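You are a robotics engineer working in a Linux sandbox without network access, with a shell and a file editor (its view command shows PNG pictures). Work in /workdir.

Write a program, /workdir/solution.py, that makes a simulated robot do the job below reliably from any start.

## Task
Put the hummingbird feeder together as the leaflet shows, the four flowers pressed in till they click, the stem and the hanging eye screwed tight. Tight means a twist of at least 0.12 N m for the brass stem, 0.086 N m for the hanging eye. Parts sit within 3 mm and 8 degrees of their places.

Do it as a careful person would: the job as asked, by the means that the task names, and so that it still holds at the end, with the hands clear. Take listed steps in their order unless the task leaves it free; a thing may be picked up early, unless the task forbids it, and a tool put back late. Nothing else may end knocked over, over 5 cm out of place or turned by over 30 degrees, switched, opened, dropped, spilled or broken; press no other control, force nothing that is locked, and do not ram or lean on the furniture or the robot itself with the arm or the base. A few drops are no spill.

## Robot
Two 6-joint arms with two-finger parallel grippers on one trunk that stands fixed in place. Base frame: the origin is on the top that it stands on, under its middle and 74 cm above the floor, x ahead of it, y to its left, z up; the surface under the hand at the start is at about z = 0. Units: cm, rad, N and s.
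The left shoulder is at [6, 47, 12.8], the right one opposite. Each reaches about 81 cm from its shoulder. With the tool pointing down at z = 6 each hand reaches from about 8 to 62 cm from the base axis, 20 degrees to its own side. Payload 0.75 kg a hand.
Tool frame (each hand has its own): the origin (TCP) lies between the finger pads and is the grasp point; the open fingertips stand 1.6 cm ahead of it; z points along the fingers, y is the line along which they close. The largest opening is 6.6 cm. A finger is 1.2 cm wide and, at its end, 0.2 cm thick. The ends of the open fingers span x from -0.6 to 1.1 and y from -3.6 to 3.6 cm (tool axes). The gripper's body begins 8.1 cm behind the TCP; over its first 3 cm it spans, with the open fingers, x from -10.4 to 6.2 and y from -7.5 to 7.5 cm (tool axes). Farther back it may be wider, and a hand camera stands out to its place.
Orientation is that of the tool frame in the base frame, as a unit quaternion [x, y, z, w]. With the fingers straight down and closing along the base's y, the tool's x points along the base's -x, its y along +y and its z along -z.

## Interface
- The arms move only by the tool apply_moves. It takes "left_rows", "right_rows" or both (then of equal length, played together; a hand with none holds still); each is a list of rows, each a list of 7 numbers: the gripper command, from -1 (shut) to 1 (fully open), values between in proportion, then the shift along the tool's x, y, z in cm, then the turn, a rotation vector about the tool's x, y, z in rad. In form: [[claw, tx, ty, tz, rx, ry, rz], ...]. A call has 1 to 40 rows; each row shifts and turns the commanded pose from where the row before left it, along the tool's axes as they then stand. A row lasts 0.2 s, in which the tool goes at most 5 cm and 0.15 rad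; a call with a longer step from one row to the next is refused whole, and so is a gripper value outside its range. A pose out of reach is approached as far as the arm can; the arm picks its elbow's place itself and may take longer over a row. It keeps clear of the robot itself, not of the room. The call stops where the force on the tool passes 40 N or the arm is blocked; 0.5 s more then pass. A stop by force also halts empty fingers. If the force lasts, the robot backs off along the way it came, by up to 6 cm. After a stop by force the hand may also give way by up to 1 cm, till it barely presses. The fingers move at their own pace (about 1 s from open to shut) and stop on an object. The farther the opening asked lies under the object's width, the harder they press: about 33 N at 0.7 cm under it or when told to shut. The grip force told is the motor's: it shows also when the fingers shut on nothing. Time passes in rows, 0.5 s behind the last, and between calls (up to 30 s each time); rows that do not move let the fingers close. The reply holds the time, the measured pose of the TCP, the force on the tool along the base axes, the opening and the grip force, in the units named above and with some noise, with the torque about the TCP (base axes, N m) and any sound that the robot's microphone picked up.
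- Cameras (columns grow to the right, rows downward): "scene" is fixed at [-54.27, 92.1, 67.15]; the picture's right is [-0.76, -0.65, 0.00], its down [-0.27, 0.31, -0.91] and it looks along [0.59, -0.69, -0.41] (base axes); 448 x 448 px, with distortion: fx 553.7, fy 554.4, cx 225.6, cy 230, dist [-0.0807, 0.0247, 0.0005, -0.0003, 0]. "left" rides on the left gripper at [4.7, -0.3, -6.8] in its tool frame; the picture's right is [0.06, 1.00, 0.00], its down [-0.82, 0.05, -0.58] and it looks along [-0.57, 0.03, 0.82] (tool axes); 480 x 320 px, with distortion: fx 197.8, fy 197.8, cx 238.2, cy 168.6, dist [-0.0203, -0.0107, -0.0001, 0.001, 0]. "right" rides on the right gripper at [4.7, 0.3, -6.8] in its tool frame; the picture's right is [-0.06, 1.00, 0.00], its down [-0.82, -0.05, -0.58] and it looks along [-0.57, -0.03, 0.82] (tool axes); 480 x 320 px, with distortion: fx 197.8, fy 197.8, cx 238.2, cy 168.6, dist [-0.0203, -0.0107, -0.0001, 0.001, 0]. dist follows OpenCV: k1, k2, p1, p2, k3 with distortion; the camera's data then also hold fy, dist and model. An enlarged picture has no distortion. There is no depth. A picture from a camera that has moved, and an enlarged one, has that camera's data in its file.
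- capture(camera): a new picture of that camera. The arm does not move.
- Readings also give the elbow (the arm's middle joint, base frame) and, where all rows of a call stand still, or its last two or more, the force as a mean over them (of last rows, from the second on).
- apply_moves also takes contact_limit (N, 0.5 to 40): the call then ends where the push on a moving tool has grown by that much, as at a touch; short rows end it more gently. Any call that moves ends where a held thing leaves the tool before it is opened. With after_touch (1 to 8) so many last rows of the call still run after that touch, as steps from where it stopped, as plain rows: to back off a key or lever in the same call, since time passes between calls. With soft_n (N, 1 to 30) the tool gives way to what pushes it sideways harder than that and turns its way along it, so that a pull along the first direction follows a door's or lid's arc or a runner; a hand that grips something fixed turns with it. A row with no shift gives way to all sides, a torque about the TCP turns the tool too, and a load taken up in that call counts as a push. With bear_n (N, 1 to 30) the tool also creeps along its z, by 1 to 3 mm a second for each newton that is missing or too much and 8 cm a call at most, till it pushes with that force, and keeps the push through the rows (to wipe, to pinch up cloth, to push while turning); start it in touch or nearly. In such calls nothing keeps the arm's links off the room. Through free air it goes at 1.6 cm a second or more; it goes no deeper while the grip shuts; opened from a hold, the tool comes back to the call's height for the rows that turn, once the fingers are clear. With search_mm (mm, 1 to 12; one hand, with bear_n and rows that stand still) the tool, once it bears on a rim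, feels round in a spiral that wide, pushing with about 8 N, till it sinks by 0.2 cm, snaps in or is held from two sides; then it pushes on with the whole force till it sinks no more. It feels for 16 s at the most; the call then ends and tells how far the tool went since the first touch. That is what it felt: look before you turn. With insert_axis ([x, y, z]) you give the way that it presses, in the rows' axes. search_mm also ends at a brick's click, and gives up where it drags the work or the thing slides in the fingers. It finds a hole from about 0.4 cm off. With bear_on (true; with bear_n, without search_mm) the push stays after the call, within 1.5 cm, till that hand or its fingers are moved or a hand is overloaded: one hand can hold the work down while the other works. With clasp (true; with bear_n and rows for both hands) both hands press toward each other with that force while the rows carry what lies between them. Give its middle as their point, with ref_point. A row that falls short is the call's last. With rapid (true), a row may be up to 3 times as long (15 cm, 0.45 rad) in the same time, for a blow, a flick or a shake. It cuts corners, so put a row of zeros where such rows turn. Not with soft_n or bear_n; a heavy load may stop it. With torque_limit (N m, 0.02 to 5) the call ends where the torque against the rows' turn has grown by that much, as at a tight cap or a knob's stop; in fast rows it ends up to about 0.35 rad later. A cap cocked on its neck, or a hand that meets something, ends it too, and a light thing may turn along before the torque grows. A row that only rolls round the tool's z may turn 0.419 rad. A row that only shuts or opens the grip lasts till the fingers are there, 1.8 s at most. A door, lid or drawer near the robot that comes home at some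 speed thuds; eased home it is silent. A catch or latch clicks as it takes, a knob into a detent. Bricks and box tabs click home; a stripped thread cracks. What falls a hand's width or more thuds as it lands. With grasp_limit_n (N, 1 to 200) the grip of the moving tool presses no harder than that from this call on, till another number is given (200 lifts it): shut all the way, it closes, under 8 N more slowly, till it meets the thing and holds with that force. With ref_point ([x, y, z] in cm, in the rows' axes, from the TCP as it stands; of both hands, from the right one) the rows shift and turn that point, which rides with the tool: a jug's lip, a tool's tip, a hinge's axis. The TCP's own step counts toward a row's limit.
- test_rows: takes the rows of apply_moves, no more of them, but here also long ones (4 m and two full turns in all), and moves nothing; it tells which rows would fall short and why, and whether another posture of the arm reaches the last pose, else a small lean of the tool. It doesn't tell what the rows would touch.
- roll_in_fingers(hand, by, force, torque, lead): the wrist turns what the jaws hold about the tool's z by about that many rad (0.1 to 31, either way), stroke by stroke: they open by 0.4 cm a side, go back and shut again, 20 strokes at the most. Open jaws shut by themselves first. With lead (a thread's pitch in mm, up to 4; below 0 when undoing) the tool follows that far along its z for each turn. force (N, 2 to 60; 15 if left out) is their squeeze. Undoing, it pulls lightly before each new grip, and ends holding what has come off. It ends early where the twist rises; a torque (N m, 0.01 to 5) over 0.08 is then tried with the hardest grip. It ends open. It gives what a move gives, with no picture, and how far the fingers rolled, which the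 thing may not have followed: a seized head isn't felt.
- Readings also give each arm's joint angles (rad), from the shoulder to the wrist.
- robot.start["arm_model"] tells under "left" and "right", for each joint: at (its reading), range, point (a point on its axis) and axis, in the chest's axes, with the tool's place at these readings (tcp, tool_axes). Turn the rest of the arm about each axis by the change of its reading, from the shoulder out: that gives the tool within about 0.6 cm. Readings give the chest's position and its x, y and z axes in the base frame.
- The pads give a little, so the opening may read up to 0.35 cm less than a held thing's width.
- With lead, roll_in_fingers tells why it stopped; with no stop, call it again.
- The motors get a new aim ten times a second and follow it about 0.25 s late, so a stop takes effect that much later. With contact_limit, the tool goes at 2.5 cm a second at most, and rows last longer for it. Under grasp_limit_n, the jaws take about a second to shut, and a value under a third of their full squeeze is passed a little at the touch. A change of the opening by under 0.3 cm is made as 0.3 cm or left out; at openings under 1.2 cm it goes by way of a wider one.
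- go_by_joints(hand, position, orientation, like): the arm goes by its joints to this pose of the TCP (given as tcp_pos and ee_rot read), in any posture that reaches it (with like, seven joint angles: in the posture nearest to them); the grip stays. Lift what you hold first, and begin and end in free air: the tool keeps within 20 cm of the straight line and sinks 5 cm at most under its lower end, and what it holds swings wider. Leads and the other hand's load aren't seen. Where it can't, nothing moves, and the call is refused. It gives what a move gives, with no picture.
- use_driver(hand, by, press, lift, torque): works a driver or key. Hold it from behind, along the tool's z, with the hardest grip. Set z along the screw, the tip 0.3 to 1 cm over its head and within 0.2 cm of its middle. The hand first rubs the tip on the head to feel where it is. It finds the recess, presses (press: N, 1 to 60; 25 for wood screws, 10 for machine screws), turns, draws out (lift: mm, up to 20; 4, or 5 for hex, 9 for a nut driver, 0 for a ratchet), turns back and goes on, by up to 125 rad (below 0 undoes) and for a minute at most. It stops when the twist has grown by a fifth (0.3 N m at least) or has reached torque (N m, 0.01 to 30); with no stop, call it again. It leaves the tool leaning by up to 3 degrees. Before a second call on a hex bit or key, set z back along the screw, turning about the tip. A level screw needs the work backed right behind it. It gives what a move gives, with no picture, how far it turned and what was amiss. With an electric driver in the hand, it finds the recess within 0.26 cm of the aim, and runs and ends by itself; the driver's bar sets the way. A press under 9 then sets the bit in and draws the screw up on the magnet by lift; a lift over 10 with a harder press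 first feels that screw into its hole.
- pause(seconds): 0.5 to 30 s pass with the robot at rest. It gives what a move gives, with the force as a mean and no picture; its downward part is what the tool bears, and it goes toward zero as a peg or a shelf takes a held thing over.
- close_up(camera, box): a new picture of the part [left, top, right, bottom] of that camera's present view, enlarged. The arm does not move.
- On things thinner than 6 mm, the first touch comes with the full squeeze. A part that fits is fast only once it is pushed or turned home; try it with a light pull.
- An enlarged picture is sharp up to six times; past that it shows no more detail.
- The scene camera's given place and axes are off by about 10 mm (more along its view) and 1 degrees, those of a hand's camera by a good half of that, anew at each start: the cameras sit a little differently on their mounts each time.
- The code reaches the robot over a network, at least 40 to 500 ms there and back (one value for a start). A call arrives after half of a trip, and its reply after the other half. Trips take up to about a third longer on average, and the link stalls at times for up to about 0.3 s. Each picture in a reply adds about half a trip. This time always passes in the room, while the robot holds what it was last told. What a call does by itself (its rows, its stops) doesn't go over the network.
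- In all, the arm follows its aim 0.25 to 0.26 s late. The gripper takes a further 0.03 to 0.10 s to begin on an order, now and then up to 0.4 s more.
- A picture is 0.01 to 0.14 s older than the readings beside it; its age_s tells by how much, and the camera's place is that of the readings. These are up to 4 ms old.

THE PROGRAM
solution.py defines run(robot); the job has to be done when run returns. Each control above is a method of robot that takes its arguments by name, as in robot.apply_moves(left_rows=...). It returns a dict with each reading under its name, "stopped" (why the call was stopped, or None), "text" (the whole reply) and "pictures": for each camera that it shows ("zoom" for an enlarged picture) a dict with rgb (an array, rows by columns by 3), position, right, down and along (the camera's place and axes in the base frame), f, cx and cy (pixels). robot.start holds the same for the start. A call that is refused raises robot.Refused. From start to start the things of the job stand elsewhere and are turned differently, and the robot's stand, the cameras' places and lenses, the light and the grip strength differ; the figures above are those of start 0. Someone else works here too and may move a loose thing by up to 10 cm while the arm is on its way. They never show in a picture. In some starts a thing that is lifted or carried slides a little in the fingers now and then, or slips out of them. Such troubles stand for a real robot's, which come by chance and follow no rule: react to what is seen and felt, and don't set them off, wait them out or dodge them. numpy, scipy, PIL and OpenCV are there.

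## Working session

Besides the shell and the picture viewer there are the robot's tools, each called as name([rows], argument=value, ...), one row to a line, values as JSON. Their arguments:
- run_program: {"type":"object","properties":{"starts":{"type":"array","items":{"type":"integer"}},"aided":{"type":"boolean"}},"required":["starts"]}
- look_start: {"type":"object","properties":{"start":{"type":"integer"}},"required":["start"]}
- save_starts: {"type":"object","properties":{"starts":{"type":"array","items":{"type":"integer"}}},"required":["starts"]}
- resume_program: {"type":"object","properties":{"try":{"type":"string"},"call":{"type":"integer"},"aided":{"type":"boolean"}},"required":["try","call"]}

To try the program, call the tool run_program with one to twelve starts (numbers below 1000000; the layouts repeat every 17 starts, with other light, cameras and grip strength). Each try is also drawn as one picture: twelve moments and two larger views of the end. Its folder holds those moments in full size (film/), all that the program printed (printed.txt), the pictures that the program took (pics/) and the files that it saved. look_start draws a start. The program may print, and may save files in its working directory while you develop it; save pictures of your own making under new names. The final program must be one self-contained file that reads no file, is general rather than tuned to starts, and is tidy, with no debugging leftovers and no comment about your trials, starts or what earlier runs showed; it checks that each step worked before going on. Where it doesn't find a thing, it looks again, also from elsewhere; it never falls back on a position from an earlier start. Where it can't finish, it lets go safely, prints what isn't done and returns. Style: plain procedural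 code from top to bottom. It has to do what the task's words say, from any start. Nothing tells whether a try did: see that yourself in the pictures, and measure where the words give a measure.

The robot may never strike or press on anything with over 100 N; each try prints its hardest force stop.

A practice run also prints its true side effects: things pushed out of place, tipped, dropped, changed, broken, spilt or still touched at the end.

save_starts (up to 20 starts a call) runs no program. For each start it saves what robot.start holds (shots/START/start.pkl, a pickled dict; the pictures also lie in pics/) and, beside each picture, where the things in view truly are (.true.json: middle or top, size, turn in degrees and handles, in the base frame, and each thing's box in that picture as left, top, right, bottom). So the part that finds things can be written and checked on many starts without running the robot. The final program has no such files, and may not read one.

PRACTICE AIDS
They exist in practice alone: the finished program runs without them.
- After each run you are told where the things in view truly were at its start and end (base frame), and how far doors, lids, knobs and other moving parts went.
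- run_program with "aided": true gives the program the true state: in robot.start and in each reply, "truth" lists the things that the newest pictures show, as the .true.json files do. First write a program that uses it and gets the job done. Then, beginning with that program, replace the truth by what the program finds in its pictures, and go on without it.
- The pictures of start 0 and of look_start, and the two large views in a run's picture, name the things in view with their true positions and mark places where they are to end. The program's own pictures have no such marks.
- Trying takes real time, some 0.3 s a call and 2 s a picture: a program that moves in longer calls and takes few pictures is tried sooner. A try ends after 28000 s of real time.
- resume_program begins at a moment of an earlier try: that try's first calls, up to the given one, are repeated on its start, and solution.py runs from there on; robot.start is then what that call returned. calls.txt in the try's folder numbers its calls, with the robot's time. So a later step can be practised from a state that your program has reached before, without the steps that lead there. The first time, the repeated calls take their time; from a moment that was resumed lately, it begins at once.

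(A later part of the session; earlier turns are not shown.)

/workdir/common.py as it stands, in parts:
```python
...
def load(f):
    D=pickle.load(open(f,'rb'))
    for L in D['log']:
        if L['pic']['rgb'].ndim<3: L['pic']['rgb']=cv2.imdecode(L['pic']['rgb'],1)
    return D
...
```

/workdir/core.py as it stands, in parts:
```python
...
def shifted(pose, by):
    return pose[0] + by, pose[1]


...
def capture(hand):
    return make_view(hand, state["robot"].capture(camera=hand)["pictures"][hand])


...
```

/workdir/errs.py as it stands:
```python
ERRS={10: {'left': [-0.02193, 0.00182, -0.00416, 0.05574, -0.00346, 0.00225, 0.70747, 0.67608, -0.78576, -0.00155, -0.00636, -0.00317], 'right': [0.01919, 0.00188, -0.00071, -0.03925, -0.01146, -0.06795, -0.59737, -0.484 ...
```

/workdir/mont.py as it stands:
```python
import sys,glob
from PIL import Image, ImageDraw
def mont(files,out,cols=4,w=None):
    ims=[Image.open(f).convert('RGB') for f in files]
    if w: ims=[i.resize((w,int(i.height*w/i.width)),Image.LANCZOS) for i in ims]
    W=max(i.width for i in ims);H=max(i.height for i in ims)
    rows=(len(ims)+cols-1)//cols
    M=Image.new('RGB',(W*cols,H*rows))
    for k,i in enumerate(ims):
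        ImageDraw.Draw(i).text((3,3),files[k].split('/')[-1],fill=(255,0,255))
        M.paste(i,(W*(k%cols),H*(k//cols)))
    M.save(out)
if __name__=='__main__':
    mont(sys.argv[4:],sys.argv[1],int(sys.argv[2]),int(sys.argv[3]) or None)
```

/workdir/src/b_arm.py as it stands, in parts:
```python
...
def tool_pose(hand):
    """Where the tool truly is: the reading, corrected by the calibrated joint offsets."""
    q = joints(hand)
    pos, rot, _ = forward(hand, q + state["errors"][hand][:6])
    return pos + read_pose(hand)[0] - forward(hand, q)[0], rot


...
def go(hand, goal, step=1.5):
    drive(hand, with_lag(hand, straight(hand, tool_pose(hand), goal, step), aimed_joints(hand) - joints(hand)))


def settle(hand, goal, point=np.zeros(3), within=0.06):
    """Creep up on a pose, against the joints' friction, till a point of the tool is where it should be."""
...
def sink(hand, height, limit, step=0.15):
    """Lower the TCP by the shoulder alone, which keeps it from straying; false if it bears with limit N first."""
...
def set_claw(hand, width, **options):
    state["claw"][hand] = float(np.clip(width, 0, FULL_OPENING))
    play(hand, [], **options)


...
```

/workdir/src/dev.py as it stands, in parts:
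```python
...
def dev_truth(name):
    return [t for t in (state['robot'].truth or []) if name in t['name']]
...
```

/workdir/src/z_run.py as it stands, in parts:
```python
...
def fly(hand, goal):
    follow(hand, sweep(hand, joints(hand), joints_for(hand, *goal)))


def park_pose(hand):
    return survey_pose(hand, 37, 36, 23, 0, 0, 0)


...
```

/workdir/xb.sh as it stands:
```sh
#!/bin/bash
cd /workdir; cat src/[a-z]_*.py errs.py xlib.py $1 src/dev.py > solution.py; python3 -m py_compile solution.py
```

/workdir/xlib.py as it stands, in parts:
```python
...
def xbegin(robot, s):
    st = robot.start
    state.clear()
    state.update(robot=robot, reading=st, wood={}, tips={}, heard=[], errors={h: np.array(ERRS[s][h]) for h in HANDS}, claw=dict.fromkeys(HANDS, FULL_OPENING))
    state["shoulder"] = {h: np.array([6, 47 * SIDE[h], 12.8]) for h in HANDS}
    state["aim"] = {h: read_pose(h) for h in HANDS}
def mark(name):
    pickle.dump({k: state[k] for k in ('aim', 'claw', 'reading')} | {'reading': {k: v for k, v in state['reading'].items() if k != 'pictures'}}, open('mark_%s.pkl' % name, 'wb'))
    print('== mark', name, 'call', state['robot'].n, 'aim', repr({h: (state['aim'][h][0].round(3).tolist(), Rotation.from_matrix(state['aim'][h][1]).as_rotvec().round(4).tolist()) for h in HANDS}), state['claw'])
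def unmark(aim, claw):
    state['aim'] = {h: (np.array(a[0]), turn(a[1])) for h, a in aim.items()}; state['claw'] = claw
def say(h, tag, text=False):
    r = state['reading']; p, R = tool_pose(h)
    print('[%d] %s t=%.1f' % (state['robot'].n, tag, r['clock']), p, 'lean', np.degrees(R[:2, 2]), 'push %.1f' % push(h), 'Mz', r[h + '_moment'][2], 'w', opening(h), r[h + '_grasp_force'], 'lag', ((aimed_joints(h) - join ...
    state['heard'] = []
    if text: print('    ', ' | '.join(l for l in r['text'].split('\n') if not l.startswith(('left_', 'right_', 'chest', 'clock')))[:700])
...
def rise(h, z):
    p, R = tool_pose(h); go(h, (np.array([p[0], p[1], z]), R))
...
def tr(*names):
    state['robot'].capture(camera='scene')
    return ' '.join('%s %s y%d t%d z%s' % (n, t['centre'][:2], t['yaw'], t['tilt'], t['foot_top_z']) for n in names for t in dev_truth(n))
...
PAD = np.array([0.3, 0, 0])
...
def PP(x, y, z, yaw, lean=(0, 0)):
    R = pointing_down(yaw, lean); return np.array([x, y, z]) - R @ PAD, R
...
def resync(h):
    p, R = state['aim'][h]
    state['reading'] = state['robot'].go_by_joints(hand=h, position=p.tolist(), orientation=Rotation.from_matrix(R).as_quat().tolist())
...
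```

```bash
cd /workdir && cat runs/022_start8/printed.txt | cut -c1-230; python3 mont.py m1.png 3 480 $(ls runs/022_start8/pics/*left.png runs/022_start8/pics/*right.png | tail -5) $(ls runs/022_start8/pics/*scene.png | tail -1)
```

```text
stem [16.7, 1.9] y141 t0 z[4.8, 16.2] dish [16.7, 1.9] y-6 t0 z[0.0, 5.9] cover [16.8, 1.9] y-73 t0 z[2.1, 4.8]
[9] over cover t=486.9 [19.13  7.62  5.36] lean [  9.61 -41.8 ] push 3.0 Mz -0.11 w 0.0 19.2 lag [  2  12   4  49   2 -53] []
[18] pressing t=495.9 [19.14  7.48  4.92] lean [  9.03 -41.86] push 19.0 Mz 0.13 w 0.0 19.4 lag [ -3  47   8  25 -15 -27] []
stem [16.8, 1.7] y141 t0 z[4.8, 16.2] dish [16.8, 1.7] y-7 t0 z[0.0, 5.9] cover [16.8, 1.7] y-74 t0 z[2.1, 4.8]
[26] at foot t=507.9 [16.74  1.65  7.09] lean [-6.7  35.54] push 0.9 Mz -0.14 w 4.6 0.0 lag [-1 -7 -6 -5 -1  8] []
== mark foot call 27 aim {'left': ([18.711, 8.307, 2.327], [1.5576, 1.9237, -0.6281]), 'right': ([16.73, 2.374, 7.783], [-1.9508, 1.7096, 0.7342])} {'left': 0.0, 'right': 4.6}
[28] shut t=509.3 [16.78  1.59  7.05] lean [-6.47 35.14] push 1.3 Mz -0.1 w 2.7 25.6 lag [ -1  -9  -2  20  -4 -15] []
stem [16.8, 1.7] y140 t0 z[4.8, 16.2] dish [16.7, 1.6] y-8 t0 z[0.0, 5.9] cover [16.8, 1.6] y-74 t0 z[2.1, 4.8]
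[31] orbit 0.3 yaw 1.66 t=510.9 [16.73  1.77  6.96] lean [-3.44 36.06] push 3.1 Mz 0.26 w 2.73 25.3 lag [  1 -18   7   0  -9  12] []
     (array([-0.24,  0.15,  0.26]), array([3.2, 5.4, 3. ])) stem [16.7, 1.7] y139 t0 z[4.8, 16.2] dish [16.7, 1.7] y-9 t0 z[0.0, 5.9] cover [16.8, 1.7] y-75 t0 z[2.1, 4.8] left push 16.4
[33] orbit 0.2 yaw 1.55 t=512.5 [16.72  1.87  6.89] lean [ 0.64 36.33] push 3.6 Mz 0.02 w 2.7 24.7 lag [ -1 -19   5   5   4  -3] []
     (array([-0.2 ,  0.07,  0.02]), array([3.7, 9.6, 2.9])) stem [16.7, 1.7] y139 t0 z[4.8, 16.2] dish [16.7, 1.7] y-9 t0 z[0.0, 5.9] cover [16.8, 1.7] y-75 t0 z[2.1, 4.8] left push 15.9
[35] orbit 0.1 yaw 1.45 t=514.0 [16.81  1.98  6.89] lean [ 4.1  36.13] push 1.9 Mz 0.04 w 2.62 25.1 lag [  3 -22   8 -10   4  14] []
     (array([-0.19,  0.19,  0.04]), array([ 5.6, 13.6,  0.7])) stem [16.7, 1.7] y139 t0 z[4.8, 16.2] dish [16.7, 1.7] y-9 t0 z[0.0, 5.9] cover [16.8, 1.7] y-75 t0 z[2.1, 4.8] left push 16.8
[37] orbit -0.0 yaw 1.35 t=515.6 [16.79  1.93  6.85] lean [ 7.3  35.27] push 1.3 Mz 0.0 w 2.58 24.9 lag [  6 -24  11 -26  -3  30] []
     (array([0.08, 0.03, 0.  ]), array([ 2.6, 10.5, -0.1])) stem [16.7, 1.7] y139 t0 z[4.8, 16.2] dish [16.7, 1.7] y-9 t0 z[0.0, 5.9] cover [16.8, 1.7] y-75 t0 z[2.1, 4.8] left push 15.3
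[39] orbit -0.1 yaw 1.25 t=517.1 [16.71  1.87  6.86] lean [10.8  34.26] push 1.6 Mz 0.1 w 2.55 25.5 lag [  3 -21   9 -14  -2  20] []
     (array([0.42, 0.07, 0.1 ]), array([3.2, 6.9, 0. ])) stem [16.7, 1.7] y139 t0 z[4.8, 16.2] dish [16.7, 1.7] y-9 t0 z[0.0, 5.9] cover [16.7, 1.7] y-75 t0 z[2.1, 4.8] left push 16.7
[41] orbit -0.2 yaw 1.16 t=518.6 [16.53  1.69  6.88] lean [13.92 33.06] push 0.9 Mz 0.22 w 2.55 24.6 lag [  3 -15  -2 -11   7  22] []
     (array([0.49, 0.11, 0.22]), array([ 2.4, -1.2,  0.1])) stem [16.6, 1.6] y138 t0 z[4.8, 16.2] dish [16.6, 1.6] y-9 t0 z[0.0, 5.9] cover [16.6, 1.6] y-76 t0 z[2.1, 4.8] left push 15.7
[43] orbit -0.3 yaw 1.05 t=520.2 [16.33  1.47  6.86] lean [17.09 31.13] push -0.4 Mz 0.24 w 2.55 25.3 lag [  0 -10  -4 -16  -2  18] []
     (array([0.43, 0.2 , 0.24]), array([ 0.1, -9.4, -0.1])) stem [16.4, 1.4] y132 t0 z[4.8, 16.2] dish [16.3, 1.4] y-11 t0 z[0.0, 6.0] cover [16.4, 1.4] y-77 t0 z[2.1, 4.9] left push 16.2
[45] orbit -0.4 yaw 0.96 t=521.7 [16.25  1.46  6.85] lean [20.01 29.56] push 0.2 Mz 0.29 w 2.55 25.1 lag [  0  -6 -10  -1   8   6] []
     (array([0.19, 0.18, 0.29]), array([-0.1, -8.2,  0.8])) stem [16.3, 1.4] y126 t0 z[4.8, 16.2] dish [16.3, 1.3] y-11 t0 z[0.0, 5.9] cover [16.3, 1.3] y-78 t0 z[2.1, 4.8] left push 15.8
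stem [16.3, 1.4] y126 t0 z[4.8, 16.2] dish [16.3, 1.3] y-11 t0 z[0.0, 5.9] cover [16.3, 1.3] y-78 t0 z[2.1, 4.9]
== mark tightened call 50 aim {'left': ([18.711, 8.307, 2.327], [1.5576, 1.9237, -0.6281]), 'right': ([11.405, -4.091, 17.845], [-1.094, 2.2523, 0.5043])} {'left': 0.0, 'right': 4.6}
real 126 cpu 1
```

View /workdir/m1.png

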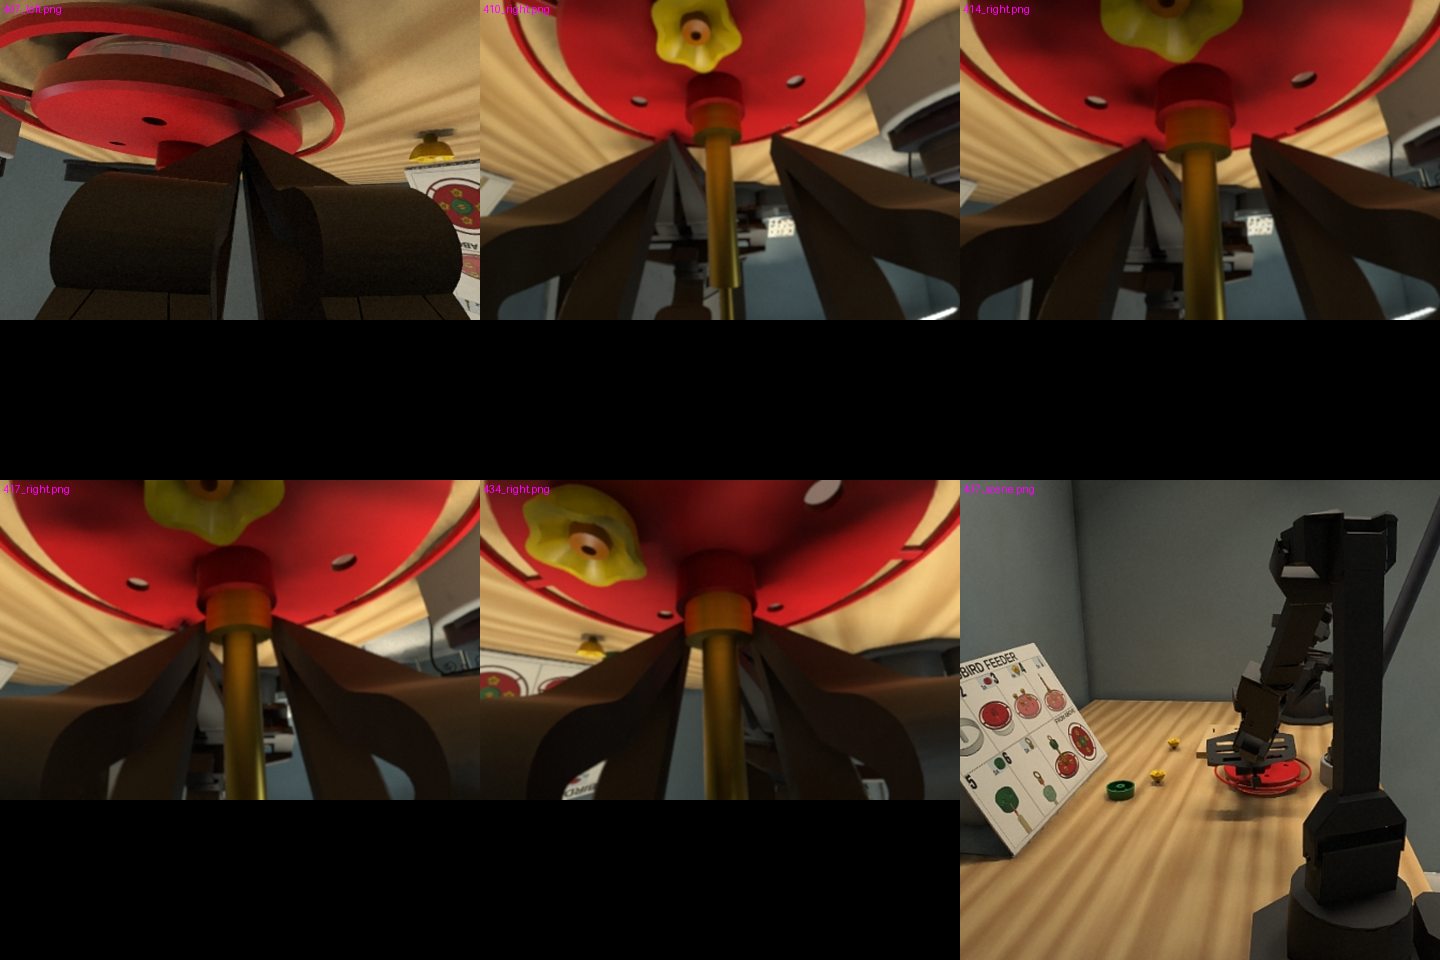

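```bash
cd /workdir && cat > x12.py <<'EOF'
def run(robot):
    xbegin(robot, 8)
    unmark({'left': ([18.711, 8.307, 2.327], [1.5576, 1.9237, -0.6281]), 'right': ([11.405, -4.091, 17.845], [-1.094, 2.2523, 0.5043])}, {'left': 0.0, 'right': 4.6})
    h = 'right'; fly(h, PP(16.4, -23.4, 18, 1.2)); resync(h); go(h, PP(16.4, -23.4, 7, 1.2)); robot.capture(camera=h); robot.close_up(camera=h, box=[140, 20, 340, 200])
    rise(h, 20); fly(h, park_pose(h))
    h = 'left'; go(h, shifted(tool_pose(h), [0, 4, 10])); fly(h, PP(40, 14, 18, -0.8)); resync(h); set_claw(h, 6.6)
    x, y = 42.6, 10.6
    go(h, PP(x, y, 6, -0.8)); settle(h, PP(x, y, 5, -0.8), PAD); robot.capture(camera=h)
    go(h, PP(x, y, 2.3, -0.8)); settle(h, PP(x, y, 2.3, -0.8), PAD); say(h, 'down'); robot.capture(camera=h)
    set_claw(h, 0, grasp_limit_n=15); say(h, 'shut'); zg = tool_pose(h)[0][2]; print(tr('moat'))
    rise(h, 20); robot.capture(camera=h); print(tr('moat', 'stem'))
    x, y = dev_truth('stem')[0]['centre'][:2]
    yaw = -1.34; top = 16.2 + zg
    fly(h, PP(x, y + 6, top + 2, yaw)); 
    for off in (-4.5, ):
        g = PP(x + 0.23 * -off, y + off * 0.97, top + 0.6, yaw); go(h, g); settle(h, g, PAD); robot.capture(camera=h)
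    g = PP(x, y, top + 0.5, yaw); go(h, g); settle(h, g, PAD); say(h, 'over'); print(tr('moat', 'stem')); robot.capture(camera=h)
    mark('moat')
    d = np.subtract(dev_truth('stem')[0]['centre'][:2], dev_truth('moat')[0]['centre'][:2])
    for off in (0.4, 0.3, 0.2, 0.1, 0.0):
        g = PP(x + d[0] + off, y + d[1], top + 0.3, yaw); settle(h, g, PAD, 0.04); print(tr('moat', 'stem'))
        ok = sink(h, top - 0.5, 9); say(h, 'sunk %.1f %s' % (off, ok)); print(tr('moat', 'stem'))
        if ok: break
    if ok:
        ok = sink(h, top - 3.2, 10, 0.3); say(h, 'sunk'); print(tr('moat', 'stem')); robot.capture(camera=h)
        set_claw(h, 6.6); print(tr('moat', 'stem')); rise(h, 21); robot.capture(camera=h); fly(h, park_pose(h)); print(tr('moat', 'stem'))
    mark('moat_on')
EOF
./xb.sh x12.py
```

```text
(no output)
```

resume_program(try="022_start8", call=390, aided=true)

```text
start 8: the program ran to its end; ended at 652 s after 107 calls; force stops 0; side effects: none; picture: runs/023_start8/film.png
truly, at the start (base frame, cm): nectar dish middle [22.5, 2.6, 3.0], turned 28.0 degrees; feeder cover middle [26.5, 31.3, 1.4], turned 6.0 degrees; ant moat middle [42.6, 10.6, 1.0], turned -81.0 degrees; feeder flower middle [37.7, -15.6, 1.1], turned -121.0 degrees; feeder flower middle [39.1, -9.7, 1.1], turned 122.0 degrees; feeder flower middle [36.9, 4.2, 1.1], turned -101.0 degrees; feeder flower middle [17.1, -33.9, 1.1], turned 50.0 degrees; brass stem middle [29.3, -16.5, 7.3], turned 90.0 degrees; hanging eye middle [16.4, -23.4, 0.7], turned 126.0 degrees; feeder leaflet middle [61.5, 12.7, 13.3], turned -90.0 degrees; small drying block middle [26.5, -20.5, 1.3], turned -90.0 degrees
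truly, at the end (base frame, cm): nectar dish middle [15.7, 4.1, 3.0], turned -9.0 degrees; feeder cover middle [15.7, 4.1, 3.5], turned -76.0 degrees; ant moat middle [15.7, 4.1, 14.3], turned -113.0 degrees; feeder flower middle [37.7, -15.6, 1.1], turned -121.0 degrees; feeder flower middle [16.9, -0.5, 3.4], turned 123.0 degrees; feeder flower middle [36.9, 4.2, 1.1], turned -101.0 degrees; feeder flower middle [17.1, -33.9, 1.1], turned 50.0 degrees; brass stem middle [15.7, 4.1, 10.5], turned 128.0 degrees; hanging eye middle [16.4, -23.4, 0.7], turned 126.0 degrees; small drying block middle [26.5, -20.5, 1.3], turned -90.0 degrees; feeder leaflet middle [61.5, 12.7, 13.3], turned -90.0 degrees
[25] down t=570.5 [42.85 10.37  2.38] lean [0.09 0.  ] push -5.4 Mz -0.01 w 6.6 0.1 lag [  2 -30 -11  -1  -2   0] []
[27] shut t=571.9 [42.88 10.36  2.42] lean [0.09 0.  ] push -0.8 Mz 0.02 w 5.33 14.5 lag [  2 -30 -11  -1  -2   0] []
moat [42.6, 10.6] y-81 t0 z[0.0, 2.0]
moat [42.7, 10.6] y-81 t0 z[17.6, 19.6] stem [16.3, 1.3] y126 t0 z[4.8, 16.2]
[52] over t=600.8 [16.37  1.09 18.94] lean [0.15 0.44] push -4.6 Mz -0.01 w 5.33 14.9 lag [  1 -48  -1  -2 -11   3] []
moat [16.4, 1.6] y-111 t0 z[16.5, 18.5] stem [15.5, 4.2] y128 t0 z[4.8, 16.2]
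== mark moat call 54 aim {'left': ([16.175, 0.809, 21.272], [1.957, 2.3908, -0.0668]), 'right': ([37.39, -35.402, 23.042], [0.0728, 3.1234, 0.0217])} {'left': 0.0, 'right': 4.6}
moat [15.9, 4.1] y-112 t1 z[16.4, 18.5] stem [15.5, 4.2] y128 t0 z[4.8, 16.2]
[69] sunk 0.4 False t=615.2 [15.89  3.57 18.59] lean [-0.34  0.27] push 9.9 Mz -0.02 w 5.33 14.5 lag [ 3  4  1  0 -1 -1] []
moat [15.9, 4.1] y-112 t1 z[16.1, 18.3] stem [15.5, 4.2] y128 t0 z[4.8, 16.2]
moat [15.7, 4.2] y-111 t1 z[16.6, 18.7] stem [15.5, 4.2] y128 t0 z[4.8, 16.2]
[88] sunk 0.3 True t=632.4 [15.66  3.56 17.93] lean [-0.65  1.67] push 4.7 Mz 0.04 w 5.3 14.5 lag [ 1 -2 -2  2  0  3] []
moat [15.6, 4.1] y-111 t3 z[15.4, 17.7] stem [15.6, 4.2] y128 t0 z[4.8, 16.2]
[99] sunk t=642.5 [15.73  3.37 15.3 ] lean [-1.23  5.29] push 5.4 Mz 0.02 w 5.25 12.5 lag [ 1  4  3 -2 -8  3] []
moat [15.7, 4.1] y-113 t0 z[13.3, 15.3] stem [15.7, 4.1] y128 t0 z[4.8, 16.2]
moat [15.7, 4.1] y-113 t0 z[13.3, 15.3] stem [15.7, 4.1] y128 t0 z[4.8, 16.2]
moat [15.7, 4.1] y-113 t0 z[13.3, 15.3] stem [15.7, 4.1] y128 t0 z[4.8, 16.2]
== mark moat_on call 107 aim {'left': ([37.056, 35.739, 23.736], [0.052, 3.1092, -0.0239]), 'right': ([37.39, -35.402, 23.042], [0.0728, 3.1234, 0.0217])} {'left': 6.6, 'right': 4.6}
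real 181 cpu 1
```

```bash
cd /workdir && python3 - <<'EOF'
import pickle,numpy as np
D=pickle.load(open('runs/023_start8/log.pkl','rb'))
for i,(n,kw,e) in enumerate(D['log'][:58]):
    t=[x for x in e.get('truth',[]) or [] if 'stem' in x['name'] or 'dish' in x['name']]
    print(i+1,n,e.get('clock'),e.get('left_tcp_pos'),e.get('left_wrist_force'),[(x['name'][:5],x['centre'][:2]) for x in t] if n!='apply_moves' else '')
EOF
python3 mont.py m1.png 4 480 $(ls runs/023_start8/pics/*left.png runs/023_start8/pics/*right.png runs/023_start8/pics/*zoom.png | sort | tail -9)
```

```text
1 apply_moves 532.7 [19.21, 7.22, 4.83] [-2.3, 0.3, 16.2] 
2 go_by_joints 533.5 [19.21, 7.22, 4.83] [-2.1, 0.4, 15.0] [('necta', [16.3, 1.3]), ('brass', [16.3, 1.4])]
3 apply_moves 535.9 [19.21, 7.22, 4.83] [-2.4, 0.6, 15.7] 
4 capture None None None [('necta', [16.3, 1.3]), ('brass', [16.3, 1.4])]
5 close_up None None None [('necta', [16.3, 1.3]), ('brass', [16.3, 1.4])]
6 apply_moves 538.8 [19.21, 7.21, 4.83] [-1.4, 0.2, 17.0] 
7 apply_moves 542.8 [19.21, 7.21, 4.83] [-2.5, 0.1, 17.4] 
8 apply_moves 545.4 [19.14, 11.6, 14.69] [-1.4, -3.3, -8.3] 
9 apply_moves 552.4 [40.08, 13.37, 18.46] [-13.9, 13.1, -6.7] 
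10 go_by_joints 553.2 [40.2, 13.49, 17.52] [-10.9, 11.9, -3.9] [('necta', [16.3, 1.3]), ('brass', [16.3, 1.3])]
11 apply_moves 555.6 [40.18, 13.59, 17.59] [-9.9, 10.1, -6.5] 
12 apply_moves 558.2 [42.63, 9.99, 5.67] [-12.2, 13.5, -0.3] 
13 apply_moves 559.2 [42.89, 9.8, 4.99] [-9.0, 10.0, 1.4] 
14 apply_moves 560.2 [42.93, 9.75, 4.98] [1.7, -0.2, 3.1] 
15 apply_moves 561.2 [42.74, 9.96, 4.43] [8.5, -8.5, 2.2] 
16 apply_moves 562.2 [42.66, 9.99, 4.19] [7.3, -5.8, -4.8] 
17 apply_moves 563.2 [42.7, 9.99, 4.83] [-2.9, 3.1, -7.0] 
18 apply_moves 564.2 [42.83, 9.84, 4.87] [7.8, -8.3, -2.4] 
19 capture None None None [('necta', [16.3, 1.3]), ('brass', [16.3, 1.3])]
20 apply_moves 565.5 [42.93, 9.8, 2.46] [2.9, -2.1, 5.1] 
21 apply_moves 566.5 [42.77, 9.96, 2.14] [4.5, -5.3, 4.2] 
22 apply_moves 567.5 [42.76, 9.97, 2.11] [-3.6, 3.1, 2.3] 
23 apply_moves 568.5 [42.77, 9.98, 2.1] [-7.8, 7.3, 0.9] 
24 apply_moves 569.5 [42.76, 10.0, 2.15] [-1.0, -0.4, -3.0] 
25 apply_moves 570.5 [42.88, 9.91, 2.38] [-6.1, 5.5, -4.4] 
26 capture None None None [('necta', [16.3, 1.3]), ('brass', [16.3, 1.3])]
27 apply_moves 571.9 [42.91, 9.9, 2.42] [-1.2, 0.1, 0.0] 
28 capture None None None [('necta', [16.3, 1.3]), ('brass', [16.3, 1.3])]
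29 apply_moves 575.2 [42.97, 9.88, 20.04] [-18.8, 18.0, -11.2] 
30 capture None None None [('necta', [16.3, 1.3]), ('brass', [16.3, 1.3])]
31 capture None None None [('necta', [16.3, 1.3]), ('brass', [16.3, 1.3])]
32 apply_moves 579.9 [16.37, 6.62, 20.03] [5.8, -16.8, 4.5] 
33 apply_moves 582.1 [17.16, -3.66, 18.83] [-4.8, 24.8, -8.7] 
34 apply_moves 583.1 [17.1, -3.89, 18.7] [2.7, -8.8, 0.6] 
35 apply_moves 584.1 [17.08, -3.81, 18.94] [3.0, -15.9, 3.3] 
36 apply_moves 585.1 [17.11, -3.9, 19.0] [6.0, -28.3, 7.8] 
37 apply_moves 586.1 [17.06, -3.66, 19.52] [-2.1, 7.1, -8.4] 
38 apply_moves 587.1 [17.23, -3.76, 19.04] [-0.5, -1.5, 5.5] 
39 capture None None None [('necta', [16.3, 1.3]), ('brass', [16.3, 1.3])]
40 apply_moves 588.8 [16.29, 0.53, 18.24] [5.3, -23.0, 6.2] 
41 apply_moves 589.8 [16.16, 0.76, 18.7] [1.2, -1.5, -7.1] 
42 apply_moves 590.8 [16.1, 0.7, 19.23] [1.3, -6.3, -2.9] 
43 apply_moves 591.8 [16.12, 0.63, 19.35] [0.5, 0.2, -6.7] 
44 apply_moves 592.8 [16.13, 0.48, 19.15] [-2.5, 13.9, -4.3] 
45 apply_moves 593.8 [16.14, 0.44, 19.14] [1.0, -2.6, 4.1] 
46 apply_moves 594.8 [16.14, 0.45, 19.11] [0.7, -4.0, 4.2] 
47 apply_moves 595.8 [16.12, 0.6, 18.89] [-1.1, 1.9, 0.2] 
48 apply_moves 596.8 [16.11, 0.64, 18.89] [0.2, 1.5, -2.9] 
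49 apply_moves 597.8 [16.14, 0.53, 18.88] [2.9, -17.4, 5.9] 
50 apply_moves 598.8 [16.14, 0.55, 18.88] [1.0, -9.2, -1.5] 
51 apply_moves 599.8 [16.1, 0.75, 18.91] [-0.8, -0.8, -5.9] 
52 apply_moves 600.8 [16.16, 0.69, 18.96] [3.0, -6.8, -3.0] 
53 capture None None None [('necta', [15.5, 4.2]), ('brass', [15.5, 4.2])]
54 capture None None None [('necta', [15.5, 4.2]), ('brass', [15.5, 4.2])]
55 apply_moves 602.1 [15.64, 2.92, 19.34] [2.7, -20.1, 4.9] 
56 apply_moves 603.1 [15.62, 3.25, 18.93] [2.7, -19.3, 4.7] 
57 apply_moves 604.1 [15.63, 3.27, 18.94] [1.7, -11.2, 0.8] 
58 apply_moves 605.1 [15.63, 3.27, 18.96] [1.9, -11.9, -0.7] 
```

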